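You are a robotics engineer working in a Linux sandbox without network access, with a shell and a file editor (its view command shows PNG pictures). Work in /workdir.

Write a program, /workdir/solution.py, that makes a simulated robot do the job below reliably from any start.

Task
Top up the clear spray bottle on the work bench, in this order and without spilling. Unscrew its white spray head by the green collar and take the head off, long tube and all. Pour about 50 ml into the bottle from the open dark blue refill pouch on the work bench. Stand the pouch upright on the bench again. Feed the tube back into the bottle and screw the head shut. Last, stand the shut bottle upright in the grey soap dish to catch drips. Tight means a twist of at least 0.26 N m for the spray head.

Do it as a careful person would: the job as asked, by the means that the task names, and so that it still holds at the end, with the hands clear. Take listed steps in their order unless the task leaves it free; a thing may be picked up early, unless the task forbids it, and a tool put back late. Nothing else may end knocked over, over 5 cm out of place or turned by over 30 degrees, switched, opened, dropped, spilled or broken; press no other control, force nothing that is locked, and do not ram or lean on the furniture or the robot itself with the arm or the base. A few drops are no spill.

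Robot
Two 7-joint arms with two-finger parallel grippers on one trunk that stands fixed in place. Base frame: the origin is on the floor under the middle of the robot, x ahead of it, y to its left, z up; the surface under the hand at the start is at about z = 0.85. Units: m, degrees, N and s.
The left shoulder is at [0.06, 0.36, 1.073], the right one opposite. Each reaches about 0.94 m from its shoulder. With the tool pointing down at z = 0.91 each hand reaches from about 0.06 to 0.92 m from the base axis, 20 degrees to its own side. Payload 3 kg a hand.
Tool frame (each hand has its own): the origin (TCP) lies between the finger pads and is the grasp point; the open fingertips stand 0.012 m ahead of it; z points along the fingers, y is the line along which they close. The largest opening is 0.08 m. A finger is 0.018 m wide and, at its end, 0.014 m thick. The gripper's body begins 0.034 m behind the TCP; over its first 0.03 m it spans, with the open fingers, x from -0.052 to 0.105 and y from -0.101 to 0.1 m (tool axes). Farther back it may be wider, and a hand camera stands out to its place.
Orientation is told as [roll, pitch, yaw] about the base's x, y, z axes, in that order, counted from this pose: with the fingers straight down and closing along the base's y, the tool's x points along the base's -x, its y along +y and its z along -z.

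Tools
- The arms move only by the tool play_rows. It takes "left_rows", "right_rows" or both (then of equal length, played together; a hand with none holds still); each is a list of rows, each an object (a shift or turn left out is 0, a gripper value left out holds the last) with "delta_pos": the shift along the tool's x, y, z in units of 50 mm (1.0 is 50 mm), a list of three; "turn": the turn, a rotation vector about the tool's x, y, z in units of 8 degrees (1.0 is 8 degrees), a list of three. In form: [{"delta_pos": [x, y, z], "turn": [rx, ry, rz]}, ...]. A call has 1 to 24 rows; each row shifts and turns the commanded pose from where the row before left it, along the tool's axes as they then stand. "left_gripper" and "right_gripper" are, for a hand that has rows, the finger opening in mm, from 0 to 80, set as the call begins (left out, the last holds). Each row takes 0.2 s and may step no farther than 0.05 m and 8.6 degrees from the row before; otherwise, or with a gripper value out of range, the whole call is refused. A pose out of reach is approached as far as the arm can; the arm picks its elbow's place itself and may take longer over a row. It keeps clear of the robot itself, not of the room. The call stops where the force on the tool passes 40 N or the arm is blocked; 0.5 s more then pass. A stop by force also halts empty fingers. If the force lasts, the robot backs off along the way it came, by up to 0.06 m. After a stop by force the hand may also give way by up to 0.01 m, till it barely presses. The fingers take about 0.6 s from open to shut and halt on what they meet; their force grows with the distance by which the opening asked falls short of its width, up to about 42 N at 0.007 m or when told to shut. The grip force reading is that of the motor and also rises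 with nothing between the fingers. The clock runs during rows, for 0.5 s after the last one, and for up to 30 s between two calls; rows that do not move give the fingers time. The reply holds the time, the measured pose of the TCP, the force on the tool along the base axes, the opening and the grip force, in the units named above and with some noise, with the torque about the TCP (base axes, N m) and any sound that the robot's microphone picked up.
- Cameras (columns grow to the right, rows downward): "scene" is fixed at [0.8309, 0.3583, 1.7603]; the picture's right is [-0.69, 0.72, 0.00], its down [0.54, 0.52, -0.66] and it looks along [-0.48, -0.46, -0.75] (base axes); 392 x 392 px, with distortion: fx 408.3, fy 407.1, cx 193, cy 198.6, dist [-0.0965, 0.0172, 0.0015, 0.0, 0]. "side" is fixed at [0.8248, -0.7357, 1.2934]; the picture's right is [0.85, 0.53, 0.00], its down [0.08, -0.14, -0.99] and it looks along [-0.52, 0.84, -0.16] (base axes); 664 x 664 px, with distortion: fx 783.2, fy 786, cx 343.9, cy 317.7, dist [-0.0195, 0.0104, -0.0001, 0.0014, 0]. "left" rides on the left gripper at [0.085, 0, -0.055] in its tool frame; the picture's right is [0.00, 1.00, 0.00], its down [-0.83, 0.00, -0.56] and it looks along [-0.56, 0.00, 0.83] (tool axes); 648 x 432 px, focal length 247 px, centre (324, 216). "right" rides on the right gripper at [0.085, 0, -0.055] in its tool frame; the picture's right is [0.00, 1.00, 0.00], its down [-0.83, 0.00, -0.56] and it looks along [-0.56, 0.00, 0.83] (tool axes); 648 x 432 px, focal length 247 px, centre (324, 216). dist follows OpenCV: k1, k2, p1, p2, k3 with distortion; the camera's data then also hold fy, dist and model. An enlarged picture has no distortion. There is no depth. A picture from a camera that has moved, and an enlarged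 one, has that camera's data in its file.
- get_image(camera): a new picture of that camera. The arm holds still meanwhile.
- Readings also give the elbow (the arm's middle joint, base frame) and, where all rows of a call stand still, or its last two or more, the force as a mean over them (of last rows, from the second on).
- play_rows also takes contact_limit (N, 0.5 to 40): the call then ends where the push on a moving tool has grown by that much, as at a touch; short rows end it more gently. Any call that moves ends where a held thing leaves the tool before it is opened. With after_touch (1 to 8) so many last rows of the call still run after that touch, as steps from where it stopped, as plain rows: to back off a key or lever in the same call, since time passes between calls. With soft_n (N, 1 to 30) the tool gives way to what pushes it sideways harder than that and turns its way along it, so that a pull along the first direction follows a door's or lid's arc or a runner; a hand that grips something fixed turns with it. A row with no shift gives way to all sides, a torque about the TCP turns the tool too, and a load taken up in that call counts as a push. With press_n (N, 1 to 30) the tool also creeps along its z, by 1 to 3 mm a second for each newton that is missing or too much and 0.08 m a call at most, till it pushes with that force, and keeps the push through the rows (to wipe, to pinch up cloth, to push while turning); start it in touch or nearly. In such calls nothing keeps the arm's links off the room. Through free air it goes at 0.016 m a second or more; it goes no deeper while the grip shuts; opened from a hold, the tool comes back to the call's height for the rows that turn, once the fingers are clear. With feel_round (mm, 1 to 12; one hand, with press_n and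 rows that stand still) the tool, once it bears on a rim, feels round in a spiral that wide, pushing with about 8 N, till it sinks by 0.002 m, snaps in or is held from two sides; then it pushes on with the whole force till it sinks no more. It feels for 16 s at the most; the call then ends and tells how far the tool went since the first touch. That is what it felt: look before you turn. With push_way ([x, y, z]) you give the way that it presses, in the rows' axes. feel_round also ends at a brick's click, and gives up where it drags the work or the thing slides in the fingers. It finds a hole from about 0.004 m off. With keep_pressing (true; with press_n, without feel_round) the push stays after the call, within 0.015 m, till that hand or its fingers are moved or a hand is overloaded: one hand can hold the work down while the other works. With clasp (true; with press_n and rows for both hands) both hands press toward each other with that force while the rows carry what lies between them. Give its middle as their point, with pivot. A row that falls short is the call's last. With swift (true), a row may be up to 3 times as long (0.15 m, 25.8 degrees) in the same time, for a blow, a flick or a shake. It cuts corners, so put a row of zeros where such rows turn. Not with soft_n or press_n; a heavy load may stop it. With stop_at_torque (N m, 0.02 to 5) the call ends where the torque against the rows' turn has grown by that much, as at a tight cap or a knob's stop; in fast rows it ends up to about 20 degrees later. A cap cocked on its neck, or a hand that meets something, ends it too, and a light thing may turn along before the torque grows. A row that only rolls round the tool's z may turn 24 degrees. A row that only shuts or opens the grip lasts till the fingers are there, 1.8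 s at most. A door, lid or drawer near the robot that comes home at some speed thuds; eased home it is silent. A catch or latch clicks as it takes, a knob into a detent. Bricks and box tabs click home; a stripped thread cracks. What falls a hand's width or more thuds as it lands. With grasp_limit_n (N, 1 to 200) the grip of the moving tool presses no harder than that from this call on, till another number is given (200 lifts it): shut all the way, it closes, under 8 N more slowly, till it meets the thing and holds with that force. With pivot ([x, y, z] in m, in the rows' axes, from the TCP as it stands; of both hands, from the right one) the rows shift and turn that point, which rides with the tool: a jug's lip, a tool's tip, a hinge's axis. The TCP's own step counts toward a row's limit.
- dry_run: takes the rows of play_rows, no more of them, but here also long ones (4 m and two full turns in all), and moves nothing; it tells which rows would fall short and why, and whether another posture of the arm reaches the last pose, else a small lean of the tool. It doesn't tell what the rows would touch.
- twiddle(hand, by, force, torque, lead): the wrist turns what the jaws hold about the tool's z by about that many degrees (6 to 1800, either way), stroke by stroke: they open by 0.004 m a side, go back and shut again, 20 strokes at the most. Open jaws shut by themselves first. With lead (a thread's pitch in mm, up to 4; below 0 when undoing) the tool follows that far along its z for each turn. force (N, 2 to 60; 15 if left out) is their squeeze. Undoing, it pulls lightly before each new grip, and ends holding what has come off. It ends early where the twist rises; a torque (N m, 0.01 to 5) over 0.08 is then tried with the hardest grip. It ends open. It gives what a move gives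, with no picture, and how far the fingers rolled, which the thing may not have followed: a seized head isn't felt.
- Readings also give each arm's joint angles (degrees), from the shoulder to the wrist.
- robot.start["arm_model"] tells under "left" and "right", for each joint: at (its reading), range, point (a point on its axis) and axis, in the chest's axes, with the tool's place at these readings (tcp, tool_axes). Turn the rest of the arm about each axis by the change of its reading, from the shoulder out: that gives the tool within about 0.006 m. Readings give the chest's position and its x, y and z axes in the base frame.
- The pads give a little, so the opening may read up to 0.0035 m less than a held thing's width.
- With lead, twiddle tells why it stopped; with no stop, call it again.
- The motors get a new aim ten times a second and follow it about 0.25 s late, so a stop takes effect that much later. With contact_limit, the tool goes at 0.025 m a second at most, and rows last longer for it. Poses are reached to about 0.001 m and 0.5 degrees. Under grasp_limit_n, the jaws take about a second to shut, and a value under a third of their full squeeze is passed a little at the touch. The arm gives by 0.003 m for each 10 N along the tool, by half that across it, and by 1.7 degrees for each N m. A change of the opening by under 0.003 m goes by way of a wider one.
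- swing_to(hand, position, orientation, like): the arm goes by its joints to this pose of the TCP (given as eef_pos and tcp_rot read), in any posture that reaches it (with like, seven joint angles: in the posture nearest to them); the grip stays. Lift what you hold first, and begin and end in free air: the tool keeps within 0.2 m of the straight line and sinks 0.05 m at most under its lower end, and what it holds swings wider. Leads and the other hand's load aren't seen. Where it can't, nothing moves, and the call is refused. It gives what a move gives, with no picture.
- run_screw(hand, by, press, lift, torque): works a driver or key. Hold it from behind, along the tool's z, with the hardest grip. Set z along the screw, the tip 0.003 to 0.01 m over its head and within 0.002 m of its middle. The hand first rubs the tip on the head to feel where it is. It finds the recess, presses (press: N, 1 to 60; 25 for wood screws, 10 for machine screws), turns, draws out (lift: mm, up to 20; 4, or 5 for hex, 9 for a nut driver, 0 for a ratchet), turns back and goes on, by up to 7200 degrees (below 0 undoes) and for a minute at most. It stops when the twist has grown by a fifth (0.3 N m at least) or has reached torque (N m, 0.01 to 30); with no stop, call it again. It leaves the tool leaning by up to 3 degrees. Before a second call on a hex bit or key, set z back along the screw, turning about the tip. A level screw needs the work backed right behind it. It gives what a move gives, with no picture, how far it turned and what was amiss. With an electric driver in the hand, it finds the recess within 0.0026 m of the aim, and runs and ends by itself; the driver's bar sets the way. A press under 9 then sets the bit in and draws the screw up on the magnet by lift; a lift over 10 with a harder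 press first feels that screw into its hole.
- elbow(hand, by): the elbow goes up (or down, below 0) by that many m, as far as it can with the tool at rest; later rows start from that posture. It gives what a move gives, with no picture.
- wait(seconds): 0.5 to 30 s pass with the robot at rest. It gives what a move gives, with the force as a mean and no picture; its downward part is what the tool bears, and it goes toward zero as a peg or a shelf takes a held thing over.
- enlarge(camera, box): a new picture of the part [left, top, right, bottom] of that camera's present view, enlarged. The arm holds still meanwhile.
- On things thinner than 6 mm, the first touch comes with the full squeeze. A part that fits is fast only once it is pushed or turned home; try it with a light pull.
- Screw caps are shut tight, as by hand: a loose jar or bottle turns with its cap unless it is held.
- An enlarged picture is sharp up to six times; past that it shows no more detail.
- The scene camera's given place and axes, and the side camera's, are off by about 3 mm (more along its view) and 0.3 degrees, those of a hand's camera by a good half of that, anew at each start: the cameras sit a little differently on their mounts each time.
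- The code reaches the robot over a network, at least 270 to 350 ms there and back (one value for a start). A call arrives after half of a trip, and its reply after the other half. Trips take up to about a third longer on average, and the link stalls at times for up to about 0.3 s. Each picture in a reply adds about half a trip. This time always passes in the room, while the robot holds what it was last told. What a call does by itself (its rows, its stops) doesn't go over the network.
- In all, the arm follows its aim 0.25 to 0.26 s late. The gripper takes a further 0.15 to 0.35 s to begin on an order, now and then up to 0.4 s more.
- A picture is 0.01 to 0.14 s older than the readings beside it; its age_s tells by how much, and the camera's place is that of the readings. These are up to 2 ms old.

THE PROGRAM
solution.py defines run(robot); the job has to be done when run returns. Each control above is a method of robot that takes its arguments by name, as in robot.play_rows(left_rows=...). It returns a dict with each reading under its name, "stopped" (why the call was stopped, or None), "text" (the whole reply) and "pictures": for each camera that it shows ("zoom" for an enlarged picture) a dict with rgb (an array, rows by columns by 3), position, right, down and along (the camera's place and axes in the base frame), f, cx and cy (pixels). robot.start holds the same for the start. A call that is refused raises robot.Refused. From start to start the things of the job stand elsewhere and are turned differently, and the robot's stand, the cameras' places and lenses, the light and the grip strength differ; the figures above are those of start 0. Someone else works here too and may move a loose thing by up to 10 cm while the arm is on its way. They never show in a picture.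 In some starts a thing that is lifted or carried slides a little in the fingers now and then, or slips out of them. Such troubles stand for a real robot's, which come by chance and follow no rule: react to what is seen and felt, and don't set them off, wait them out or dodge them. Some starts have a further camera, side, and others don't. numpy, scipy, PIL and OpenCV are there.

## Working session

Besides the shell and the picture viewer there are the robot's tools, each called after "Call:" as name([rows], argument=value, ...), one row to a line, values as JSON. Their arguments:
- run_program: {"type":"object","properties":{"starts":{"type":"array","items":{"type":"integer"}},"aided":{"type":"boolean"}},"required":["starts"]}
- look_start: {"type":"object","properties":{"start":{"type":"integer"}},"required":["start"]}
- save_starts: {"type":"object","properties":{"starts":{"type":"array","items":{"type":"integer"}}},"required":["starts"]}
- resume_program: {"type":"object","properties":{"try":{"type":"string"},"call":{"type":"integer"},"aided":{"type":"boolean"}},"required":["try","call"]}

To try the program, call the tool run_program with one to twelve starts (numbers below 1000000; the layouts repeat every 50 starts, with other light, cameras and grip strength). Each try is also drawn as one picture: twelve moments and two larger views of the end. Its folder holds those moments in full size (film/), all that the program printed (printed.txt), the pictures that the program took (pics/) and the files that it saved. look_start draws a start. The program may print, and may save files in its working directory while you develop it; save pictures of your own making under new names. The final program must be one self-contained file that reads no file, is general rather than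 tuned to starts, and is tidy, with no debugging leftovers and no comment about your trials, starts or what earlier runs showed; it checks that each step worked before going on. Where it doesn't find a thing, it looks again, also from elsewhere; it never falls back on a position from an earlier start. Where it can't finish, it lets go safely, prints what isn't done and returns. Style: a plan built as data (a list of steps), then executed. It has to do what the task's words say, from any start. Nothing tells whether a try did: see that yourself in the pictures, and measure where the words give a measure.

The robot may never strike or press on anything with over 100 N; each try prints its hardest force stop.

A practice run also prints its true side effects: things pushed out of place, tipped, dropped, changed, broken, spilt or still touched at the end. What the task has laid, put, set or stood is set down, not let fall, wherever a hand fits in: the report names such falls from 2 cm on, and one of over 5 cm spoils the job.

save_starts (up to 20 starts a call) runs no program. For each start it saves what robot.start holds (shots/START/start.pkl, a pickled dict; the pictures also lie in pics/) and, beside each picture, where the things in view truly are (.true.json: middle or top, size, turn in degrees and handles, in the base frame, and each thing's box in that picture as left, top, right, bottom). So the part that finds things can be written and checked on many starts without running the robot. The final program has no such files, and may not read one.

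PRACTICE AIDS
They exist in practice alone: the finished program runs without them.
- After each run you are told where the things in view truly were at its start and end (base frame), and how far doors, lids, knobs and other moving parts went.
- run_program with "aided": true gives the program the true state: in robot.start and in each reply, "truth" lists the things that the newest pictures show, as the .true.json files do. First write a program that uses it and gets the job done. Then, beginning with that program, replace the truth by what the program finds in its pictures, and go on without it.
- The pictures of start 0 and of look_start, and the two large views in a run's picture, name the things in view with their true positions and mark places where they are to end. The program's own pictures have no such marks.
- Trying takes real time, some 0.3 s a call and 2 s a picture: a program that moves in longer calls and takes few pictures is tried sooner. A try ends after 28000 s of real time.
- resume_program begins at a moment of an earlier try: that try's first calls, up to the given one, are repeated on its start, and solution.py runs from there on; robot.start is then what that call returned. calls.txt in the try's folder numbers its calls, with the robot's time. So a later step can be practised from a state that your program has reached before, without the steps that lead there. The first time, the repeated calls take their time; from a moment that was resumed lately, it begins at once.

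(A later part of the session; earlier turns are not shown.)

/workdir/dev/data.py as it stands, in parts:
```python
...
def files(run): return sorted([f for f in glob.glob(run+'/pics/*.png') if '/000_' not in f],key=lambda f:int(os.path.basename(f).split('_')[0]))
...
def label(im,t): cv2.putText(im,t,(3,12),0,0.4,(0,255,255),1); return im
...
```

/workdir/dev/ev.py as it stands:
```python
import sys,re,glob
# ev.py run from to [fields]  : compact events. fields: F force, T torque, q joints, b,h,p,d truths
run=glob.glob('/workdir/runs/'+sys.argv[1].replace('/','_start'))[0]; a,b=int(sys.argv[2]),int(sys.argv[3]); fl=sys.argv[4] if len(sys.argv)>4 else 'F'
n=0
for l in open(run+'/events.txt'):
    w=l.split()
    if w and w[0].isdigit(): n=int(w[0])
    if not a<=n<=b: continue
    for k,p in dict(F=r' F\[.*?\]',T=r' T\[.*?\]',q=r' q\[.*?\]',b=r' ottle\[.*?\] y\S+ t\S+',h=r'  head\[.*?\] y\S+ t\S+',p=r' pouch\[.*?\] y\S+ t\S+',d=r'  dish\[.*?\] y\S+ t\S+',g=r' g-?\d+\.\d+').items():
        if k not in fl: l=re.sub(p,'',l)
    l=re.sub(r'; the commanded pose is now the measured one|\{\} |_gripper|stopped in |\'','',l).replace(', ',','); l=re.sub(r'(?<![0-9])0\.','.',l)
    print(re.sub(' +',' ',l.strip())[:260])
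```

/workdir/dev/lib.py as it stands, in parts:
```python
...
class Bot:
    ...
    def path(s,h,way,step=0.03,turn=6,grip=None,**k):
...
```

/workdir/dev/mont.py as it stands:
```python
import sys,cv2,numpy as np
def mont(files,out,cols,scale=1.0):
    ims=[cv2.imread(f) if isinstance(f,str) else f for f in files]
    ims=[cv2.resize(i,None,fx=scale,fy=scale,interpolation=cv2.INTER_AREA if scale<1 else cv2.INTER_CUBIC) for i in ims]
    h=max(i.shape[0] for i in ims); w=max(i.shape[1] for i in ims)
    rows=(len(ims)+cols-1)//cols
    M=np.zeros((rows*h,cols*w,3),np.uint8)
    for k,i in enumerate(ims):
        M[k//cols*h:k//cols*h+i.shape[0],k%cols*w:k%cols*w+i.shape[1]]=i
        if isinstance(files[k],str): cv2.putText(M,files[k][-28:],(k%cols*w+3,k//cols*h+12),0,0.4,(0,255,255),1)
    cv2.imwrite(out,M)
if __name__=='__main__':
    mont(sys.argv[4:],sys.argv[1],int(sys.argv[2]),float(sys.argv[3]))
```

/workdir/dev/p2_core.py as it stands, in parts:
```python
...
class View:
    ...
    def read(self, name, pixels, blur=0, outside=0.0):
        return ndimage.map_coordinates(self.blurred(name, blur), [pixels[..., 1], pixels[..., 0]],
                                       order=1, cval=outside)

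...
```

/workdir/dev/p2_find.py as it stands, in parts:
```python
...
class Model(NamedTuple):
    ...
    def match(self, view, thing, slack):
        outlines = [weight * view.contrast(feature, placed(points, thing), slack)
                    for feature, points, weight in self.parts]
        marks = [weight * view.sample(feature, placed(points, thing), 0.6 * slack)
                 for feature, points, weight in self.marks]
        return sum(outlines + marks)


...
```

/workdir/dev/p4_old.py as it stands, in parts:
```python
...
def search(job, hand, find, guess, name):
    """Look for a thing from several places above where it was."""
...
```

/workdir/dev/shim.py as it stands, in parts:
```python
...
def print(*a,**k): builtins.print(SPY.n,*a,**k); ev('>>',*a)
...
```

Call:
run_program(starts=[1910,1911,1914,1915,1917,1919,1921,1922,1926,1928,1943,1944], aided=true)

```text
start 1910: the program ran to its end; ended at 752 s after 376 calls; force stops 0; side effects: none; picture: runs/043_start1910/film.png
truly, at the start (base frame, m): spray bottle middle [0.469, 0.05, 0.969], turned -90.0 degrees; open refill pouch middle [0.453, -0.098, 0.975], turned 37.0 degrees; bench top top [0.585, -0.07, 0.85], turned -90.0 degrees; soap dish middle [0.705, -0.073, 0.862], turned 5.0 degrees; spray head middle [0.469, 0.049, 0.999], turned -90.0 degrees; spray nozzle middle [0.469, 0.002, 1.12], turned to 90.0 degrees (shut 0.0, open 90.0); clay mask jar middle [0.87, -0.24, 1.367], turned -80.0 degrees; lid middle [0.87, -0.24, 1.39], turned -80.0 degrees; trigger middle [0.469, 0.016, 1.088], turned to -0.0 degrees (shut 0.0, open 19.0); mouthwash bottle middle [0.87, -0.11, 1.448], turned -89.0 degrees; lid middle [0.87, -0.11, 1.543], turned -89.0 degrees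; junior shampoo bottle middle [0.87, 0.12, 1.439], turned -80.0 degrees; shower gel bottle middle [0.87, 0.01, 1.43], turned -98.0 degrees; soda crystals tub middle [0.87, 0.28, 1.405], turned -89.0 degrees; lid middle [0.87, 0.28, 1.466], turned -89.0 degrees; shower gel bottle flip lid middle [0.87, 0.01, 1.522], turned to -0.0 degrees (shut 0.0, open 150.0)
truly, at the end (base frame, m): spray bottle middle [0.706, -0.072, 0.978], turned -2.0 degrees; open refill pouch middle [0.399, -0.418, 0.975], turned 80.0 degrees; bench top top [0.585, -0.07, 0.85], turned -90.0 degrees; soap dish middle [0.705, -0.073, 0.862], turned 5.0 degrees
truly, parts that move: spray nozzle turns from 0 (shut) to 90 (open) degrees: 90 at the start, 90 to 90 on the way, 90 at the end; trigger turns from 0 (shut) to 19 (open) degrees: -0 at the start, -0 to -0 on the way, -0 at the end; shower gel bottle flip lid turns from 0 (shut) to 150 (open) degrees: -0 at the start, -0 to -0 on the way, -0 at the end; middle bench drawer slides from 0 (shut) to 340 (open) mm: 0 at the start, 0 to 0 on the way, 0 at the end; left bench drawer slides from 0 (shut) to 340 (open) mm: 0 at the start, 0 to 0 on the way, 0 at the end
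376 Done: poured about 50 ml.

start 1911: the program ran to its end; ended at 887 s after 436 calls; force stops 0; side effects: none; picture: runs/043_start1911/film.png
truly, at the start (base frame, m): spray bottle middle [0.48, 0.073, 0.969], turned -90.0 degrees; open refill pouch middle [0.441, -0.079, 0.975], turned -149.0 degrees; bench top top [0.635, 0.03, 0.85], turned -90.0 degrees; soap dish middle [0.478, 0.276, 0.862], turned -3.0 degrees; spray head middle [0.48, 0.073, 0.999], turned -90.0 degrees; spray nozzle middle [0.48, 0.025, 1.12], turned to 90.0 degrees (shut 0.0, open 90.0); trigger middle [0.48, 0.04, 1.088], turned to -0.0 degrees (shut 0.0, open 19.0); junior shampoo bottle middle [0.92, 0.22, 1.439], turned -80.0 degrees; shower gel bottle middle [0.92, 0.11, 1.43], turned -98.0 degrees
truly, at the end (base frame, m): spray bottle middle [0.479, 0.276, 0.978], turned -1.0 degrees; open refill pouch middle [0.396, -0.417, 0.975], turned 80.0 degrees; bench top top [0.635, 0.03, 0.85], turned -90.0 degrees; soap dish middle [0.478, 0.276, 0.862], turned -3.0 degrees; spray head middle [0.479, 0.276, 1.009], turned -4.0 degrees; spray nozzle middle [0.526, 0.272, 1.129], turned to 90.0 degrees (shut 0.0, open 90.0); trigger middle [0.512, 0.273, 1.098], turned to -0.0 degrees (shut 0.0, open 19.0)
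truly, parts that move: spray nozzle turns from 0 (shut) to 90 (open) degrees: 90 at the start, 90 to 90 on the way, 90 at the end; trigger turns from 0 (shut) to 19 (open) degrees: -0 at the start, -0 to -0 on the way, -0 at the end; middle bench drawer slides from 0 (shut) to 340 (open) mm: 0 at the start, 0 to 0 on the way, 0 at the end; left bench drawer slides from 0 (shut) to 340 (open) mm: 0 at the start, 0 to 0 on the way, 0 at the end
155 Setback: the pouch has slid in the fingers.
436 Done: poured about 52 ml.

start 1914: the program ran to its end; ended at 824 s after 411 calls; force stops 0; side effects: none; picture: runs/043_start1914/film.png
truly, at the start (base frame, m): spray bottle middle [0.48, 0.057, 0.969], turned -90.0 degrees; open refill pouch middle [0.466, -0.166, 0.975], turned -57.0 degrees; bench top top [0.635, -0.02, 0.85], turned -90.0 degrees; soap dish middle [0.702, -0.075, 0.862], turned 48.0 degrees; spray head middle [0.48, 0.057, 0.999], turned -90.0 degrees; spray nozzle middle [0.48, 0.009, 1.12], turned to 90.0 degrees (shut 0.0, open 90.0); trigger middle [0.48, 0.024, 1.088], turned to -0.0 degrees (shut 0.0, open 19.0)
truly, at the end (base frame, m): spray bottle middle [0.703, -0.075, 0.978], turned -118.0 degrees; open refill pouch middle [0.401, -0.417, 0.975], turned 81.0 degrees; bench top top [0.635, -0.02, 0.85], turned -90.0 degrees; soap dish middle [0.702, -0.075, 0.862], turned 48.0 degrees
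truly, parts that move: spray nozzle turns from 0 (shut) to 90 (open) degrees: 90 at the start, 90 to 90 on the way, 90 at the end; trigger turns from 0 (shut) to 19 (open) degrees: -0 at the start, -0 to -0 on the way, -0 at the end; middle bench drawer slides from 0 (shut) to 340 (open) mm: 0 at the start, 0 to 0 on the way, 0 at the end; right bench drawer slides from 0 (shut) to 340 (open) mm: 0 at the start, 0 to 0 on the way, 0 at the end
411 Done: poured about 50 ml.

start 1915: the program ran to its end; ended at 767 s after 373 calls; force stops 0; side effects: none; picture: runs/043_start1915/film.png
truly, at the start (base frame, m): spray bottle middle [0.48, 0.139, 0.969], turned -90.0 degrees; open refill pouch middle [0.508, -0.179, 0.975], turned -46.0 degrees; bench top top [0.635, -0.02, 0.85], turned -90.0 degrees; soap dish middle [0.655, 0.105, 0.862], turned -13.0 degrees; spray head middle [0.48, 0.138, 0.999], turned -90.0 degrees; spray nozzle middle [0.48, 0.091, 1.12], turned to 90.0 degrees (shut 0.0, open 90.0); trigger middle [0.48, 0.105, 1.088], turned to -0.0 degrees (shut 0.0, open 19.0); junior shampoo bottle middle [0.92, 0.17, 1.439], turned -80.0 degrees; lid middle [0.92, 0.33, 1.466], turned -89.0 degrees
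truly, at the end (base frame, m): spray bottle middle [0.65, 0.104, 0.978], turned -1.0 degrees; open refill pouch middle [0.4, -0.416, 0.975], turned 81.0 degrees; bench top top [0.635, -0.02, 0.85], turned -90.0 degrees; soap dish middle [0.655, 0.105, 0.862], turned -13.0 degrees
truly, parts that move: spray nozzle turns from 0 (shut) to 90 (open) degrees: 90 at the start, 90 to 90 on the way, 90 at the end; trigger turns from 0 (shut) to 19 (open) degrees: -0 at the start, -0 to -0 on the way, -0 at the end; middle bench drawer slides from 0 (shut) to 340 (open) mm: 0 at the start, 0 to 0 on the way, 0 at the end; right bench drawer slides from 0 (shut) to 340 (open) mm: 0 at the start, 0 to 0 on the way, 0 at the end
373 Done: poured about 51 ml.

start 1917: the program ran to its end; ended at 831 s after 416 calls; force stops 0; side effects: none; picture: runs/043_start1917/film.png
truly, at the start (base frame, m): spray bottle middle [0.478, 0.1, 0.969], turned -90.0 degrees; open refill pouch middle [0.43, -0.086, 0.975], turned -141.0 degrees; bench top top [0.585, -0.02, 0.85], turned -90.0 degrees; soap dish middle [0.702, 0.074, 0.862], turned -1.0 degrees; spray nozzle middle [0.478, 0.052, 1.12], turned to 90.0 degrees (shut 0.0, open 90.0); spray head middle [0.478, 0.1, 0.999], turned -90.0 degrees; soda crystals tub middle [0.87, 0.33, 1.405], turned -89.0 degrees; lid middle [0.87, 0.33, 1.466], turned -89.0 degrees; trigger middle [0.478, 0.067, 1.088], turned to -0.0 degrees (shut 0.0, open 19.0); junior shampoo bottle middle [0.87, 0.17, 1.439], turned -80.0 degrees; fabric softener middle [0.87, 0.5, 1.473], turned -98.0 degrees; lid middle [0.87, -0.19, 1.39], turned -80.0 degrees; clay mask jar middle [0.87, -0.19, 1.367], turned -80.0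 degrees; mouthwash bottle middle [0.87, -0.06, 1.448], turned -89.0 degrees; shower gel bottle middle [0.87, 0.06, 1.43], turned -98.0 degrees; shower gel bottle flip lid middle [0.87, 0.06, 1.522], turned to -0.0 degrees (shut 0.0, open 150.0)
truly, at the end (base frame, m): spray bottle middle [0.703, 0.073, 0.978], turned 1.0 degrees; open refill pouch middle [0.4, -0.417, 0.975], turned 80.0 degrees; bench top top [0.585, -0.02, 0.85], turned -90.0 degrees; soap dish middle [0.702, 0.074, 0.862], turned -1.0 degrees
truly, parts that move: spray nozzle turns from 0 (shut) to 90 (open) degrees: 90 at the start, 90 to 90 on the way, 90 at the end; trigger turns from 0 (shut) to 19 (open) degrees: -0 at the start, -0 to -0 on the way, -0 at the end; shower gel bottle flip lid turns from 0 (shut) to 150 (open) degrees: -0 at the start, -0 to -0 on the way, -0 at the end; middle bench drawer slides from 0 (shut) to 340 (open) mm: 0 at the start, 0 to 0 on the way, 0 at the end
416 Done: poured about 51 ml.

start 1919: the program ran to its end; ended at 745 s after 380 calls; force stops 0; side effects: none; picture: runs/043_start1919/film.png
truly, at the start (base frame, m): spray bottle middle [0.48, 0.159, 0.969], turned -90.0 degrees; open refill pouch middle [0.515, -0.19, 0.975], turned 39.0 degrees; bench top top [0.635, -0.02, 0.85], turned -90.0 degrees; soap dish middle [0.72, 0.158, 0.862], turned 79.0 degrees; spray head middle [0.48, 0.158, 0.999], turned -90.0 degrees; spray nozzle middle [0.48, 0.111, 1.12], turned to 90.0 degrees (shut 0.0, open 90.0); trigger middle [0.48, 0.125, 1.088], turned to -0.0 degrees (shut 0.0, open 19.0)
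truly, at the end (base frame, m): spray bottle middle [0.717, 0.159, 0.978], turned -87.0 degrees; open refill pouch middle [0.399, -0.417, 0.975], turned 82.0 degrees; bench top top [0.635, -0.02, 0.85], turned -90.0 degrees; soap dish middle [0.72, 0.158, 0.862], turned 79.0 degrees
truly, parts that move: spray nozzle turns from 0 (shut) to 90 (open) degrees: 90 at the start, 90 to 90 on the way, 90 at the end; trigger turns from 0 (shut) to 19 (open) degrees: -0 at the start, -0 to -0 on the way, -0 at the end; middle bench drawer slides from 0 (shut) to 340 (open) mm: 0 at the start, 0 to 0 on the way, 0 at the end; right bench drawer slides from 0 (shut) to 340 (open) mm: 0 at the start, 0 to 0 on the way, 0 at the end; soap dispenser pump slides from 0 (shut) to 13 (open) mm: -0 at the start, -0 to -0 on the way, -0 at the end; junior shampoo bottle flip lid turns from 0 (shut) to 150 (open) degrees: -0 at the start, -0 to -0 on the way, -0 at the end
380 Done: poured about 50 ml.

start 1921: the program ran to its end; ended at 1191 s after 519 calls; force stops 0; side effects: spray bench tipped; picture: runs/043_start1921/film.png
truly, at the start (base frame, m): spray bottle middle [0.411, 0.05, 0.969], turned -90.0 degrees; open refill pouch middle [0.349, -0.122, 0.975], turned -66.0 degrees; bench top top [0.635, -0.07, 0.85], turned -90.0 degrees; soap dish middle [0.529, 0.142, 0.862], turned 128.0 degrees; spray head middle [0.411, 0.049, 0.999], turned -90.0 degrees; spray nozzle middle [0.411, 0.002, 1.12], turned to 90.0 degrees (shut 0.0, open 90.0); trigger middle [0.411, 0.016, 1.088], turned to -0.0 degrees (shut 0.0, open 19.0); clay mask jar middle [0.92, -0.24, 1.367], turned -80.0 degrees; lid middle [0.92, -0.24, 1.39], turned -80.0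 degrees; mouthwash bottle middle [0.92, -0.11, 1.448], turned -89.0 degrees; lid middle [0.92, -0.11, 1.543], turned -89.0 degrees; shower gel bottle middle [0.92, 0.01, 1.43], turned -98.0 degrees
truly, at the end (base frame, m): spray bottle middle [0.416, 0.069, 0.886], turned -60.0 degrees; open refill pouch middle [0.402, -0.413, 0.975], turned 81.0 degrees; bench top top [0.635, -0.07, 0.85], turned -90.0 degrees; soap dish middle [0.529, 0.142, 0.862], turned 128.0 degrees
truly, parts that move: spray nozzle turns from 0 (shut) to 90 (open) degrees: 90 at the start, 90 to 90 on the way, 90 at the end; trigger turns from 0 (shut) to 19 (open) degrees: -0 at the start, -0 to -0 on the way, -0 at the end; middle bench drawer slides from 0 (shut) to 340 (open) mm: 0 at the start, 0 to 0 on the way, 0 at the end; right bench drawer slides from 0 (shut) to 340 (open) mm: 0 at the start, 0 to 0 on the way, 0 at the end; left bench drawer slides from 0 (shut) to 340 (open) mm: 0 at the start, 0 to 0 on the way, 0 at the end; junior shampoo bottle flip lid turns from 0 (shut) to 150 (open) degrees: -0 at the start, -0 to -0 on the way, -0 at the end
416 Setback: the collar is not seen where it was expected.
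437 Setback: the bottle, the pouch and the dish are not all seen standing on the bench.
457 Setback: the bottle, the pouch and the dish are not all seen standing on the bench.
477 Setback: the bottle, the pouch and the dish are not all seen standing on the bench.
497 Setback: the bottle, the pouch and the dish are not all seen standing on the bench.
517 Setback: the bottle, the pouch and the dish are not all seen standing on the bench.
517 Not done: stand the bottle in the soap dish; take the hands away

start 1922: the program ran to its end; ended at 791 s after 386 calls; force stops 0; side effects: none; picture: runs/043_start1922/film.png
truly, at the start (base frame, m): spray bottle middle [0.491, 0.05, 0.969], turned -90.0 degrees; open refill pouch middle [0.368, -0.102, 0.975], turned -58.0 degrees; bench top top [0.585, -0.07, 0.85], turned -90.0 degrees; soap dish middle [0.651, -0.033, 0.862], turned -19.0 degrees; lid middle [0.87, -0.24, 1.39], turned -80.0 degrees; clay mask jar middle [0.87, -0.24, 1.367], turned -80.0 degrees; spray head middle [0.491, 0.049, 0.999], turned -90.0 degrees; spray nozzle middle [0.491, 0.002, 1.12], turned to 90.0 degrees (shut 0.0, open 90.0); mouthwash bottle middle [0.87, -0.11, 1.448], turned -89.0 degrees; trigger middle [0.491, 0.016, 1.088], turned to -0.0 degrees (shut 0.0, open 19.0); shower gel bottle middle [0.87, 0.01, 1.43], turned -98.0 degrees
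truly, at the end (base frame, m): spray bottle middle [0.653, -0.034, 0.978], turned -13.0 degrees; open refill pouch middle [0.399, -0.417, 0.975], turned 80.0 degrees; bench top top [0.585, -0.07, 0.85], turned -90.0 degrees; soap dish middle [0.651, -0.033, 0.862], turned -19.0 degrees
truly, parts that move: spray nozzle turns from 0 (shut) to 90 (open) degrees: 90 at the start, 90 to 90 on the way, 90 at the end; trigger turns from 0 (shut) to 19 (open) degrees: -0 at the start, -0 to -0 on the way, -0 at the end; middle bench drawer slides from 0 (shut) to 340 (open) mm: 0 at the start, 0 to 0 on the way, 0 at the end; right bench drawer slides from 0 (shut) to 340 (open) mm: 0 at the start, 0 to 0 on the way, 0 at the end
386 Done: poured about 50 ml.

start 1926: the program ran to its end; ended at 764 s after 393 calls; force stops 0; side effects: none; picture: runs/043_start1926/film.png
truly, at the start (base frame, m): spray bottle middle [0.48, 0.098, 0.969], turned -90.0 degrees; open refill pouch middle [0.376, -0.353, 0.975], turned -174.0 degrees; bench top top [0.635, 0.03, 0.85], turned -90.0 degrees; soap dish middle [0.514, 0.239, 0.862], turned -142.0 degrees; spray head middle [0.48, 0.097, 0.999], turned -90.0 degrees; spray nozzle middle [0.48, 0.05, 1.12], turned to 90.0 degrees (shut 0.0, open 90.0); trigger middle [0.48, 0.064, 1.088], turned to -0.0 degrees (shut 0.0, open 19.0)
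truly, at the end (base frame, m): spray bottle middle [0.515, 0.236, 0.978], turned -129.0 degrees; open refill pouch middle [0.403, -0.414, 0.975], turned 80.0 degrees; bench top top [0.635, 0.03, 0.85], turned -90.0 degrees; soap dish middle [0.514, 0.239, 0.862], turned -142.0 degrees; spray nozzle middle [0.48, 0.203, 1.129], turned to 90.0 degrees (shut 0.0, open 90.0); spray head middle [0.515, 0.235, 1.009], turned -137.0 degrees; trigger middle [0.491, 0.213, 1.098], turned to -0.0 degrees (shut 0.0, open 19.0)
truly, parts that move: spray nozzle turns from 0 (shut) to 90 (open) degrees: 90 at the start, 90 to 90 on the way, 90 at the end; trigger turns from 0 (shut) to 19 (open) degrees: -0 at the start, -0 to -0 on the way, -0 at the end; right bench drawer slides from 0 (shut) to 340 (open) mm: 0 at the start, 0 to 0 on the way, 0 at the end; middle bench drawer slides from 0 (shut) to 340 (open) mm: 0 at the start, 0 to 0 on the way, 0 at the end
393 Done: poured about 50 ml.

start 1928: the program ran to its end; ended at 825 s after 425 calls; force stops 0; side effects: none; picture: runs/043_start1928/film.png
truly, at the start (base frame, m): spray bottle middle [0.43, 0.04, 0.969], turned -90.0 degrees; open refill pouch middle [0.365, -0.119, 0.975], turned 141.0 degrees; bench top top [0.585, -0.02, 0.85], turned -90.0 degrees; soap dish middle [0.568, 0.041, 0.862], turned 54.0 degrees; spray nozzle middle [0.43, -0.008, 1.12], turned to 90.0 degrees (shut 0.0, open 90.0); trigger middle [0.43, 0.006, 1.088], turned to -0.0 degrees (shut 0.0, open 19.0); spray head middle [0.43, 0.039, 0.999], turned -90.0 degrees; soda crystals tub middle [0.87, 0.33, 1.405], turned -89.0 degrees; lid middle [0.87, 0.33, 1.466], turned -89.0 degrees; junior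 shampoo bottle middle [0.87, 0.17, 1.439], turned -80.0 degrees
truly, at the end (base frame, m): spray bottle middle [0.567, 0.042, 0.978], turned -118.0 degrees; open refill pouch middle [0.39, -0.416, 0.975], turned 81.0 degrees; bench top top [0.585, -0.02, 0.85], turned -90.0 degrees; soap dish middle [0.568, 0.041, 0.862], turned 54.0 degrees
truly, parts that move: spray nozzle turns from 0 (shut) to 90 (open) degrees: 90 at the start, 90 to 90 on the way, 90 at the end; trigger turns from 0 (shut) to 19 (open) degrees: -0 at the start, -0 to -0 on the way, -0 at the end; middle bench drawer slides from 0 (shut) to 340 (open) mm: 0 at the start, 0 to 0 on the way, 0 at the end
425 Done: poured about 52 ml.

start 1943: the program ran to its end; ended at 790 s after 409 calls; force stops 0; side effects: none; picture: runs/043_start1943/film.png
truly, at the start (base frame, m): spray bottle middle [0.533, 0.1, 0.969], turned -90.0 degrees; open refill pouch middle [0.343, -0.084, 0.975], turned 10.0 degrees; bench top top [0.635, -0.02, 0.85], turned -90.0 degrees; soap dish middle [0.723, 0.192, 0.862], turned -89.0 degrees; spray nozzle middle [0.533, 0.052, 1.12], turned to 90.0 degrees (shut 0.0, open 90.0); spray head middle [0.533, 0.1, 0.999], turned -90.0 degrees; trigger middle [0.533, 0.067, 1.088], turned to -0.0 degrees (shut 0.0, open 19.0)
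truly, at the end (base frame, m): spray bottle middle [0.724, 0.194, 0.978], turned -71.0 degrees; open refill pouch middle [0.399, -0.418, 0.975], turned 81.0 degrees; bench top top [0.635, -0.02, 0.85], turned -90.0 degrees; soap dish middle [0.723, 0.192, 0.862], turned -89.0 degrees
truly, parts that move: spray nozzle turns from 0 (shut) to 90 (open) degrees: 90 at the start, 90 to 90 on the way, 90 at the end; trigger turns from 0 (shut) to 19 (open) degrees: -0 at the start, -0 to -0 on the way, -0 at the end; middle bench drawer slides from 0 (shut) to 340 (open) mm: 0 at the start, 0 to 0 on the way, 0 at the end; right bench drawer slides from 0 (shut) to 340 (open) mm: 0 at the start, 0 to 0 on the way, 0 at the end; soap dispenser pump slides from 0 (shut) to 13 (open) mm: -0 at the start, -0 to -0 on the way, -0 at the end
409 Done: poured about 50 ml.

start 1944: the program ran to its end; ended at 748 s after 383 calls; force stops 0; side effects: none; picture: runs/043_start1944/film.png
truly, at the start (base frame, m): spray bottle middle [0.43, 0.142, 0.969], turned -90.0 degrees; open refill pouch middle [0.399, -0.302, 0.975], turned -91.0 degrees; bench top top [0.585, -0.02, 0.85], turned -90.0 degrees; soap dish middle [0.594, 0.041, 0.862], turned -115.0 degrees; spray head middle [0.43, 0.141, 0.999], turned -90.0 degrees; spray nozzle middle [0.43, 0.094, 1.12], turned to 90.0 degrees (shut 0.0, open 90.0); trigger middle [0.43, 0.108, 1.088], turned to -0.0 degrees (shut 0.0, open 19.0)
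truly, at the end (base frame, m): spray bottle middle [0.593, 0.042, 0.978], turned -100.0 degrees; open refill pouch middle [0.38, -0.415, 0.975], turned 80.0 degrees; bench top top [0.585, -0.02, 0.85], turned -90.0 degrees; soap dish middle [0.594, 0.041, 0.862], turned -115.0 degrees
truly, parts that move: spray nozzle turns from 0 (shut) to 90 (open) degrees: 90 at the start, 90 to 90 on the way, 90 at the end; trigger turns from 0 (shut) to 19 (open) degrees: -0 at the start, -0 to -0 on the way, -0 at the end; right bench drawer slides from 0 (shut) to 340 (open) mm: 0 at the start, 0 to 0 on the way, 0 at the end; middle bench drawer slides from 0 (shut) to 340 (open) mm: 0 at the start, 0 to 0 on the way, 0 at the end
383 Done: poured about 53 ml.
```

```bash
cd /workdir; grep '^== ' runs/043_start1921/events.txt | tr '\n' ' '; echo; python3 dev/ev.py 043/1921 352 420 FTbd | grep -v ' dry ' | cut -c1-250; ls runs/043_start1921/pics | grep png | tail -70 | head -24 | tr '\n' ' '
```

```text
== survey 0 == make_room 8 == park_pouch 26 == centre_bottle 43 == unscrew 61 == take_head_off 133 == hold_head_aside 141 == park_pouch 141 == sight_neck 141 == take_pouch 145 == pour 153 == stand_pouch 189 == park_pouch 200 == regain_head 200 == feed_tube 200 == seat_collar 208 == screw_shut 219 == survey 351 == into_dish 359 
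352 772.9 {left: 80} L [.3601,.3798,1.4216] F[-.4,.1,.2] T[-.02,-.03,.0] w.0797 | ottle[.439,.051,.969] y-91.0 t0 dish[.529,.142,.862] y128.0 t0
354 778.8 {right: 80} R [.3601,-.3602,1.4222] F[.9,.0,-.4] T[.0,.01,-.05] w.08 | ottle[.439,.051,.969] y-91.0 t0 dish[.529,.142,.862] y128.0 t0
356 781.9 {left: 80} L [.3608,.1403,1.4185] F[-.6,.3,.1] T[-.03,.04,-.01] w.0797 | ottle[.439,.051,.969] y-91.0 t0 dish[.529,.142,.862] y128.0 t0
358 784.7 {right: 80} R [.3575,-.1388,1.4204] F[.0,-.8,.0] T[.03,.03,.03] w.08 | ottle[.439,.051,.969] y-91.0 t0 dish[.529,.142,.862] y128.0 t0
SEE head [51,52,53,54] [.4384,.052,258.7244,.0] .49 err [-.6,1.0] -1
SEE bottle [51,52,53,54] [.4415,.0547,271.6932,.0] .2 err [2.5,3.7] 3
SEE pouch [51,52,53,54] [.4034,-.413,81.1728,.0] .31 err [1.4,.0] 0
SEE dish [51,52,53,54] [.5278,.1412,306.7795,.0] .53 err [-1.2,-.8] 179
== into_dish 359
360 796.3 {right: 80} R [.3594,-.3598,1.4197] F[-1.5,1.4,-.9] T[-.01,.02,-.02] w.08 | ottle[.439,.051,.969] y-91.0 t0 dish[.529,.142,.862] y128.0 t0
361 800.4 L [.5375,.1516,1.2513] F[.2,-.6,-.6] T[.0,.01,-.06] w.0797 | ottle[.439,.051,.969] y-91.0 t0 dish[.529,.142,.862] y128.0 t0
SEE head [55] [.4364,.0517,260.3452,.0] .3 err [-2.6,.7] 0
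387 814.3 L [.459,.1265,1.0779] F[.5,-.1,.2] T[.01,.02,.0] w.0797 | ottle[.439,.051,.969] y-91.0 t0 dish[.529,.142,.862] y128.0 t0
SEE collar [56] [.4385,.0527,260.3452,.0] .53 err [-.5,1.7] 0
389 818.0 {left: 48} L [.4394,.0532,1.0796] F[-.9,-.4,.6] T[-.03,-.02,-.02] w.0478 | ottle[.439,.051,.969] y-91.0 t0 dish[.529,.142,.862] y128.0 t0
390 820.1 {left: 0,grasp_limit_n: 200} L [.4394,.0533,1.0795] F[.4,-1.0,.6] T[.0,.02,.01] w.0323 | ottle[.439,.051,.969] y-91.0 t0 dish[.529,.142,.862] y128.0 t0
391 822.2 L [.4391,.0532,1.1198] F[-.3,.3,-1.8] T[-.02,-.01,.02] w.0323 | ottle[.439,.051,1.009] y-91.0 t0 dish[.529,.142,.862] y128.0 t0
SEE nozzle 57 True
406 832.0 L [.5268,.1416,1.1205] F[.7,.2,-1.2] T[-.03,-.01,.0] w.0323 | ottle[.528,.14,1.01] y-43.0 t0 dish[.529,.142,.862] y128.0 t0
SEE nozzle 58 True
408 834.8 {right: 80} R [.3794,-.1574,1.4218] F[-.6,.7,.0] T[-.01,-.02,-.02] w.08 | ottle[.528,.14,1.01] y-43.0 t0 dish[.529,.142,.862] y128.0 t0
SEE dish [59] [.5276,.1409,307.8492,.0] .52 err [-1.4,-1.1] 180
410 839.4 {contact_limit: 2.5} L [.5271,.1415,1.0965] F[-.2,-.2,-1.0] T[.0,.0,-.01] w.0321 | ottle[.528,.14,.986] y-43.0 t0 dish[.529,.142,.862] y128.0 t0
411 841.8 {contact_limit: 2.5} L [.5274,.1414,1.0889] F[-.3,.2,-.5] T[.04,.04,.0] w.0321 STOP row 7 (left hand): the force on the tool changed by as much as was asked; the commanded pose now lies on the rows line,as far along as the tool got | ottle[
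412 843.4 {left: 48,grasp_limit_n: 200} L [.5274,.1414,1.0888] F[.1,1.3,-.7] T[.02,.0,-.01] w.0481 | ottle[.523,.136,.979] y-46.0 t0 dish[.529,.142,.862] y128.0 t0
413 844.9 L [.5284,.142,1.0905] F[.4,.0,.7] T[.0,-.03,-.04] w.0482 | ottle[.521,.133,.979] y-50.0 t1 dish[.529,.142,.862] y128.0 t0
414 wait L F[-.31,-.07,.15] T[.01,-.03,.02] R F[.04,.32,.08] T[.03,-.03,-.02]
415 848.4 L [.4865,.2114,1.0882] F[.3,-.1,-.3] T[-.05,-.01,-.02] w.048 | ottle[.459,.083,.954] y-55.0 t47 dish[.529,.142,.862] y128.0 t0
SEE collar [60] [.4918,.1052,307.5,.009] .0 NONE err [102.8,50.2] 6
>> Setback: the collar is not seen where it was expected.
417 852.8 {left: 80} L [.4374,.2795,1.318] F[.7,-.8,-.7] T[-.01,-.01,.0] w.0799 | ottle[.416,.069,.886] y-60.0 t99 dish[.529,.142,.862] y128.0 t0
418 856.5 {left: 80} L [.3625,.3809,1.4214] F[.6,-.5,.2] T[-.04,.01,.01] w.0799 | ottle[.416,.069,.886] y-60.0 t99 dish[.529,.142,.862] y128.0 t0
420 859.4 {right: 80} R [.3594,-.3611,1.4173] F[.4,.4,.2] T[.03,-.02,-.02] w.08 | ottle[.416,.069,.886] y-60.0 t99 dish[.529,.142,.862] y128.0 t0
205_zoom.png 206_zoom.png 210_zoom.png 211_zoom.png 212_zoom.png 217_zoom.png 218_zoom.png 219_zoom.png 223_zoom.png 241_right.png 246_zoom.png 248_zoom.png 252_zoom.png 254_zoom.png 295_zoom.png 313_zoom.png 319_zoom.png 333_zoom.png 370_zoom.png 375_zoom.png 404_left.png 406_right.png 408_left.png 410_right.png 
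```

```bash
cd /workdir; cat > dev/t_cling.py <<'P'
import re,glob,sys,numpy as np
np.set_printoptions(suppress=True,precision=1,linewidth=200)
def tr(l,n):
    m=re.search(n+r'(\[.*?\]) y(\S+) t(\S+)',l)
    return None if not m else np.r_[np.array(eval(m[1]))*1000,float(m[2]),float(m[3]) if m[3]!='None' else 0]
N={};lifts=[];Fz=[]
for run in sorted(glob.glob('/workdir/runs/'+sys.argv[1]+'/events.txt')):
    L=open(run).read().splitlines()
    for i,l in enumerate(L[:-4]):
        m=re.match(r"(\d+) \S+ \{'(\w)\w+_gripper': (48|80|34), 'grasp",l)
        if not(m and ' wait ' in L[i+2]): continue
        H=m[2].upper(); n='pouch' if m[3]=='34' else 'ottle'
        free='contact_limit\': 2.5' in L[i-1]; N[m[3],free]=N.get((m[3],free),0)+1
        f=eval(re.search(H+r' F(\[.*?\])',L[i+2])[1])
        z=[eval(re.search(H+r' (\[.*?\])',L[k])[1])[2] for k in(i,i+1)]
        a,b,c=[tr(L[k],n) for k in (i-1,i,i+1)]
        if free: lifts.append((z[1]-z[0])*1000); Fz.append(f[2])
        moved=free and a is not None and np.linalg.norm((c-a)[:2])>3.5
        if f[2]<=-0.45 or moved:
            seq=[]
            for k in range(i,i+10):
                if ' wait ' in L[k]: seq.append('F%s'%re.search(H+r' F(\[.*?\])',L[k])[1].replace(' ',''))
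                elif L[k][0].isdigit() and free and a is not None and tr(L[k],n) is not None: seq.append(str((tr(L[k],n)-a).astype(int).tolist()).replace(' ',''))
                elif not L[k][0].isdigit(): break
            print(run.split('/')[3].replace('_start','/'),m[1],H,m[3],'free' if free else 'held',f'up{(z[1]-z[0])*1000:.1f}',*seq)
print(N,np.percentile(lifts,[0,5,50,95,100]),np.round(np.percentile(Fz,[2,5,50,95,100]),2).tolist())
P
python3 dev/t_cling.py '0[34]*'
```

```text
030/18 249 L 48 held up2.9 F[-0.23,-0.81,-1.03] F[-0.4,0.09,0.12]
031/25 39 L 48 free up2.9 [-4,1,1,0,0] [-5,1,3,0,0] F[0.15,0.09,-1.17] [-5,1,0,0,0] [-4,1,0,0,-1] F[0.22,0.19,0.13] [-4,1,0,0,-1]
031/50 38 L 48 free up2.3 [-7,2,0,1,-1] [-6,3,0,1,0] F[0.0,0.17,-0.15] [-2,16,0,1,-1]
031/50 399 L 48 free up2.4 [2,3,-1,0,-2] [2,3,-1,-1,-2] F[0.21,0.27,0.21] [4,5,-2,3,-3] [4,5,-2,3,-3] [4,5,-2,3,-3] [4,5,-2,3,-3] [4,5,-2,3,-3]
031/52 38 L 48 free up2.4 [7,-1,0,0,0] [7,-1,0,0,0] F[0.11,-0.01,-0.12] [8,-1,0,1,0]
031/52 422 L 48 free up2.9 [5,1,-1,5,0] [5,1,-1,5,0] F[-0.04,-0.2,0.37] [5,1,-1,5,0]
031/54 37 L 48 free up2.2 [-6,2,0,2,0] [-6,1,0,2,0] F[-0.01,0.12,0.02] [-6,1,0,2,0]
031/54 200 R 34 free up2.5 [-1,4,-3,0,-2] [-1,4,-3,0,-2] F[0.15,0.14,0.03] [-1,4,-3,0,-2]
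031/54 402 L 48 free up3.7 [-6,-3,0,0,0] [-7,-3,-1,0,0] F[0.3,0.11,-0.19] [-7,-3,-1,0,0]
031/58 411 L 48 free up3.8 [3,-3,-1,7,-2] [3,-3,-1,7,-2] F[0.16,0.08,-0.1] [3,-3,-1,7,-2] [3,-3,-1,7,-2] [3,-3,-1,7,-2] [3,-3,-1,7,-2] [3,-3,-1,7,-2] [3,-3,-1,7,-2]
031/61 21 L 48 free up3.0 [6,0,0,-4,0] [7,0,0,-4,0] F[0.19,0.01,-0.18] [7,0,0,-4,0]
031/61 397 L 48 free up2.5 [-3,2,-1,11,0] [-3,2,0,10,0] F[-0.03,0.13,0.08] [-3,2,-1,10,0]
031/68 218 R 34 free up2.9 [0,2,-2,0,-2] [0,2,-2,0,-2] F[-0.06,-0.32,-0.45] [0,2,-2,0,-2] [0,2,-2,0,-2] F[-0.16,0.27,0.16] [0,2,-2,0,-2]
031/85 38 L 48 free up3.6 [8,1,0,-8,0] [10,2,0,-10,2] F[0.1,0.11,0.25] [13,2,0,-9,0]
032/1027 21 L 48 free up1.7 [-7,2,0,2,0] [-7,2,0,2,0] F[-0.2,0.24,-0.08] [-8,3,0,1,0]
032/1027 55 L 48 free up2.9 [1,-1,0,1,0] [1,-1,0,1,0] F[0.31,0.26,-0.5] [1,-1,0,1,0] [1,-1,0,1,0] F[0.07,-0.1,0.14] [1,-1,0,1,0]
032/1027 425 L 48 free up2.5 [-4,-2,-1,-1,0] [-4,-2,-1,-1,0] F[0.1,0.0,0.12] [-4,-2,-1,-1,0]
032/113 39 L 48 free up4.1 [7,0,0,-5,0] [8,-1,0,-6,1] F[-0.12,-0.01,-0.27] [10,-1,0,-5,0]
032/1229 39 L 48 free up3.0 [-8,3,0,8,0] [-8,3,0,8,0] F[0.13,-0.25,0.04] [-8,3,0,8,0]
032/1229 375 L 48 free up3.4 [4,4,-1,-3,0] [4,4,-1,-3,0] F[0.15,-0.12,0.19] [4,4,-1,-3,0]
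032/315 287 L 48 held up2.5 F[1.47,0.2,-0.86] F[-0.01,0.39,0.27]
032/417 55 L 48 free up2.2 [5,1,0,-5,0] [5,1,0,-5,0] F[0.13,-0.04,0.27] [5,1,0,-5,0]
032/519 201 R 34 free up2.0 [2,4,-3,-1,-2] [2,4,-3,-1,-2] F[-0.04,0.21,0.01] [2,4,-3,-1,-2]
032/620 201 R 34 free up2.5 [0,4,-2,1,-2] [0,4,-2,1,-2] F[0.04,0.07,-0.05] [0,4,-2,1,-2]
032/721 56 L 48 free up2.8 [-6,0,0,-2,0] [-6,0,0,-2,0] F[-0.29,-0.04,-0.13] [-6,0,0,-2,0]
033/332 62 L 48 free up3.8 [-7,3,0,6,0] [-6,3,0,6,0] F[0.05,-0.09,-0.15] [-6,3,0,6,0]
033/332 518 L 48 free up2.8 [6,4,0,1,0] [6,4,0,1,0] F[0.25,0.1,0.1] [6,4,0,1,0] [6,4,0,1,0] [6,4,0,1,0] [6,4,0,1,0] [6,4,0,1,0] [6,4,0,1,0]
033/434 62 L 48 free up2.7 [6,0,0,-1,1] [7,0,3,0,1] F[-0.14,0.26,-0.95] [6,2,0,0,0] [6,2,0,0,0] F[0.17,0.09,0.09] [6,2,0,0,0]
033/638 293 R 34 free up3.1 [0,4,-2,1,-2] [0,4,-2,1,-2] F[-0.24,0.04,0.12] [0,4,-2,1,-2]
033/705 80 L 48 free up3.3 [-7,3,0,6,0] [-8,4,0,6,0] F[-0.04,0.04,0.18] [-9,4,0,5,0]
033/800 274 R 34 free up3.0 [0,4,-2,0,-2] [0,4,-2,0,-2] F[0.05,-0.05,0.01] [0,4,-2,0,-2]
034/1300 61 L 48 free up2.7 [-7,0,0,-1,0] [-7,0,0,-1,0] F[0.01,0.02,-0.15] [-7,0,0,-2,0]
034/1323 64 L 48 free up3.3 [6,0,1,-1,0] [9,1,0,-2,-1] F[-0.27,-0.02,0.02] [10,1,0,-2,-1]
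034/1323 389 R 48 held up2.5 F[-0.11,0.03,-0.5] F[0.09,-0.06,-0.05]
034/1323 519 L 48 free up2.4 [-7,-3,0,3,0] [-8,-3,0,3,0] F[-0.29,0.02,-0.01] [-8,-3,0,2,0] [-8,-3,0,2,0] [-8,-3,0,2,0] [-8,-3,0,2,0] [-8,-3,0,2,0] [-8,-3,0,2,0]
034/1327 79 L 48 free up2.7 [-5,1,0,-2,0] [-5,1,0,-2,0] F[-0.02,0.08,0.29] [-5,1,0,-2,0]
036/1407 38 L 48 free up2.9 [8,1,0,-6,1] [7,1,0,-6,0] F[0.12,0.15,0.1] [7,1,0,-6,0]
036/1407 85 R 48 held up2.3 F[-0.04,-0.23,-0.46] F[-0.01,-0.17,-0.16]
036/1413 39 L 48 free up4.1 [-5,2,0,-1,-1] [-5,2,0,-1,-1] F[0.03,-0.09,0.06] [-5,2,0,-1,-1]
036/1418 21 L 48 free up3.5 [-3,2,0,-1,1] [-4,2,0,-1,0] F[-0.06,-0.04,0.09] [-4,2,0,-1,0]
036/1418 212 R 34 free up2.9 [0,4,-2,0,-2] [0,4,-2,0,-2] F[-0.25,-0.26,0.06] [0,4,-2,0,-2]
036/1420 38 L 48 free up1.5 [6,-1,0,1,0] [6,-2,0,1,0] F[-0.01,-0.27,-0.31] [6,-2,0,1,0]
036/1420 388 L 48 free up2.4 [4,5,0,1,1] [6,6,2,1,0] F[0.04,0.31,-0.08] [5,7,-1,1,0]
036/1433 21 L 48 free up2.7 [7,-2,0,3,0] [6,-2,0,3,0] F[-0.14,0.19,0.15] [6,-2,0,3,0]
036/1433 55 L 48 free up2.9 [7,0,0,0,0] [7,0,0,0,0] F[-0.18,0.13,-0.06] [7,0,0,1,0]
036/1437 201 R 34 free up2.7 [1,4,-3,-1,-2] [1,4,-3,-1,-2] F[-0.27,0.06,-0.03] [1,4,-3,-1,-2]
036/1439 39 L 48 free up3.0 [6,-1,0,2,0] [5,-1,0,2,0] F[0.07,0.04,-0.16] [5,-1,0,2,0]
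036/1439 201 R 34 free up2.1 [1,6,-3,0,-3] [1,6,-3,0,-3] F[-0.11,-0.34,0.08] [1,6,-3,0,-3]
036/1439 429 L 48 free up2.1 [3,-1,0,-1,2] [1,-4,-1,-1,0] F[-0.28,-0.17,-0.18] [1,-4,-1,-1,0]
038/1513 119 R 80 held up2.7 F[0.03,0.25,-0.45] F[0.15,-0.3,0.56]
038/1513 197 R 34 free up2.5 [1,7,-4,0,-4] [1,7,-4,0,-4] F[0.04,0.01,-0.2] [1,7,-4,0,-4]
038/1552 38 L 48 free up2.7 [-4,5,0,12,0] [-4,5,0,12,0] F[0.14,-0.13,0.06] [-4,5,0,12,0]
038/1563 39 L 48 free up2.9 [-7,2,0,4,0] [-7,2,0,4,0] F[-0.17,-0.01,-0.04] [-7,3,0,2,0]
038/1609 288 L 48 held up4.1 F[-0.06,0.15,-0.88] F[0.19,-0.03,-0.04]
038/1613 39 L 48 free up2.5 [-5,1,0,0,0] [-5,1,0,0,0] F[0.4,0.03,0.0] [-5,1,0,0,0]
038/1613 178 R 34 free up2.5 [2,8,-4,0,-4] [2,8,-4,0,-4] F[-0.05,0.09,-0.05] [2,8,-4,0,-4]
040/1709 38 L 48 free up1.9 [7,-3,0,11,0] [9,-5,0,13,1] F[0.21,-0.2,0.22] [12,-5,0,14,0]
040/1709 55 L 48 held up2.5 F[-0.26,0.56,-0.63] F[-0.41,0.9,-0.52] F[-0.23,0.37,0.05]
040/1712 39 L 48 free up2.0 [-5,1,0,0,0] [-5,1,0,0,0] F[0.06,0.07,0.14] [-5,1,0,0,0]
040/1713 390 L 48 free up3.4 [-7,-3,0,0,1] [-6,-3,-1,0,0] F[-0.04,0.19,0.06] [-6,-3,-1,0,0]
040/1736 38 L 48 free up2.8 [-6,0,0,-1,1] [-6,0,3,-1,1] F[0.15,-0.08,-1.02] [-4,0,0,-1,0] [-5,0,0,-1,0] F[0.13,-0.03,0.06] [-5,0,0,-1,0]
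040/1740 103 R 48 held up0.5 F[2.95,1.55,-4.81] F[1.66,1.23,-6.26] F[-0.21,-0.03,-0.18]
040/1740 195 R 34 free up2.2 [1,5,-3,0,-2] [1,5,-3,0,-2] F[0.07,0.02,-0.21] [1,5,-3,0,-2]
040/1742 39 L 48 free up2.7 [7,-3,0,5,0] [8,-3,0,5,0] F[-0.02,-0.07,0.2] [8,-3,0,5,0]
040/1746 38 L 48 free up2.5 [-5,-1,1,-1,1] [-6,0,0,2,0] F[0.02,-0.14,-0.05] [-7,0,0,2,0]
040/1759 86 R 48 held up0.5 F[2.6,1.83,-4.61] F[0.07,0.24,0.25]
042/1800 383 L 48 free up3.8 [-5,2,-1,9,0] [-5,2,-1,9,0] F[0.03,0.09,-0.05] [-5,2,-1,9,0]
042/1803 39 L 48 free up2.5 [7,-1,0,0,0] [6,-1,0,0,0] F[0.05,-0.11,-0.02] [6,-1,0,0,0]
042/1804 37 L 48 free up2.7 [7,0,0,-6,0] [11,2,0,-9,1] F[-0.09,0.09,-0.36] [14,2,0,-8,0]
042/1804 74 R 48 held up0.4 F[0.12,0.0,-0.46] F[0.06,0.18,0.11]
042/1804 379 L 48 free up2.8 [-7,-3,0,2,0] [-7,-3,-1,2,0] F[0.12,-0.39,-0.24] [-7,-3,-1,2,0]
042/1808 38 L 48 free up3.2 [7,-2,0,4,0] [7,-2,0,4,0] F[-0.02,0.01,-0.13] [7,-2,0,4,0]
042/1808 420 L 48 free up3.0 [-6,2,-1,2,0] [-5,1,0,2,0] F[-0.15,-0.04,0.31] [-6,2,-1,2,0]
042/1809 38 L 48 free up3.4 [-7,1,0,-2,0] [-8,3,0,-3,0] F[-0.3,0.03,0.03] [-11,3,0,-4,-1]
042/1812 39 L 48 free up3.0 [6,0,0,0,0] [6,0,0,0,0] F[-0.19,0.13,0.05] [6,0,0,0,0]
042/1841 21 L 48 free up2.8 [-7,3,0,10,0] [-7,4,0,11,0] F[-0.12,0.01,0.05] [-9,4,0,10,0]
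042/1841 55 L 48 free up2.6 [-8,1,0,2,0] [-8,1,0,2,0] F[-0.04,0.07,-0.23] [-8,2,0,1,0]
042/1849 48 L 48 free up2.9 [7,-1,0,4,0] [7,-2,0,4,0] F[0.01,0.05,0.16] [7,-1,0,4,0]
042/1859 355 L 48 free up3.7 [3,3,0,2,2] [7,5,0,3,1] F[0.29,0.07,-0.18] [8,6,-1,3,0]
043/1911 21 L 48 free up2.6 [6,1,0,-6,0] [6,1,0,-6,0] F[0.01,0.11,-0.14] [6,1,0,-6,0]
043/1911 55 L 48 free up3.1 [8,-2,0,0,0] [7,-2,0,0,0] F[0.25,0.12,0.31] [8,-2,0,2,0]
043/1911 102 R 48 held up1.8 F[1.97,1.37,-3.87] F[0.26,-0.36,-0.14]
043/1915 86 R 48 held up2.1 F[0.08,1.12,-8.08] F[0.06,0.08,-0.18]
043/1917 55 L 48 free up3.0 [7,-1,0,1,-1] [6,-1,0,1,-1] F[-0.11,0.31,-0.15] [6,-1,0,1,-1]
043/1921 56 L 48 free up2.7 [-7,3,0,3,0] [-7,3,0,3,0] F[-0.03,0.06,0.29] [-7,3,0,2,0]
043/1921 412 L 48 free up1.7 [-6,-4,0,-3,0] [-8,-7,0,-7,1] F[-0.31,-0.07,0.15] [-70,-57,-25,-12,47]
043/1928 54 L 48 free up2.3 [-6,1,0,1,0] [-6,1,0,1,0] F[0.11,-0.01,-0.14] [-7,1,0,0,0]
043/1944 39 L 48 free up3.9 [7,1,0,-7,0] [6,1,0,-7,-1] F[-0.04,-0.27,0.07] [6,1,0,-7,-1]
{('80', False): 571, ('48', False): 849, ('48', True): 213, ('34', True): 220, ('34', False): 7} [1.5 2.1 2.8 3.7 4.4] [-0.35, -0.25, 0.0, 0.28, 0.54]
```

```bash
cd /workdir; cat > tmp/t11.py <<'P'
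import sys; sys.path.insert(0,'/workdir/dev')
from data import *
F=files('/workdir/runs/043_start1921')
ims=[label(cv2.resize(cv2.imread(F[k]),(486,324)),os.path.basename(F[k])) for k in (58,59,61)]
cv2.imwrite('tmp/a.png',np.hstack(ims))
P
python3 tmp/t11.py; sed -n '410,417p' runs/043_start1921/calls.txt | cut -c1-300
```

```text
410 839.4 s play_rows
411 841.8 s play_rows
412 843.4 s play_rows
413 844.9 s play_rows
414 846.3 s wait
415 848.4 s play_rows
416 848.9 s enlarge
417 852.8 s play_rows
```

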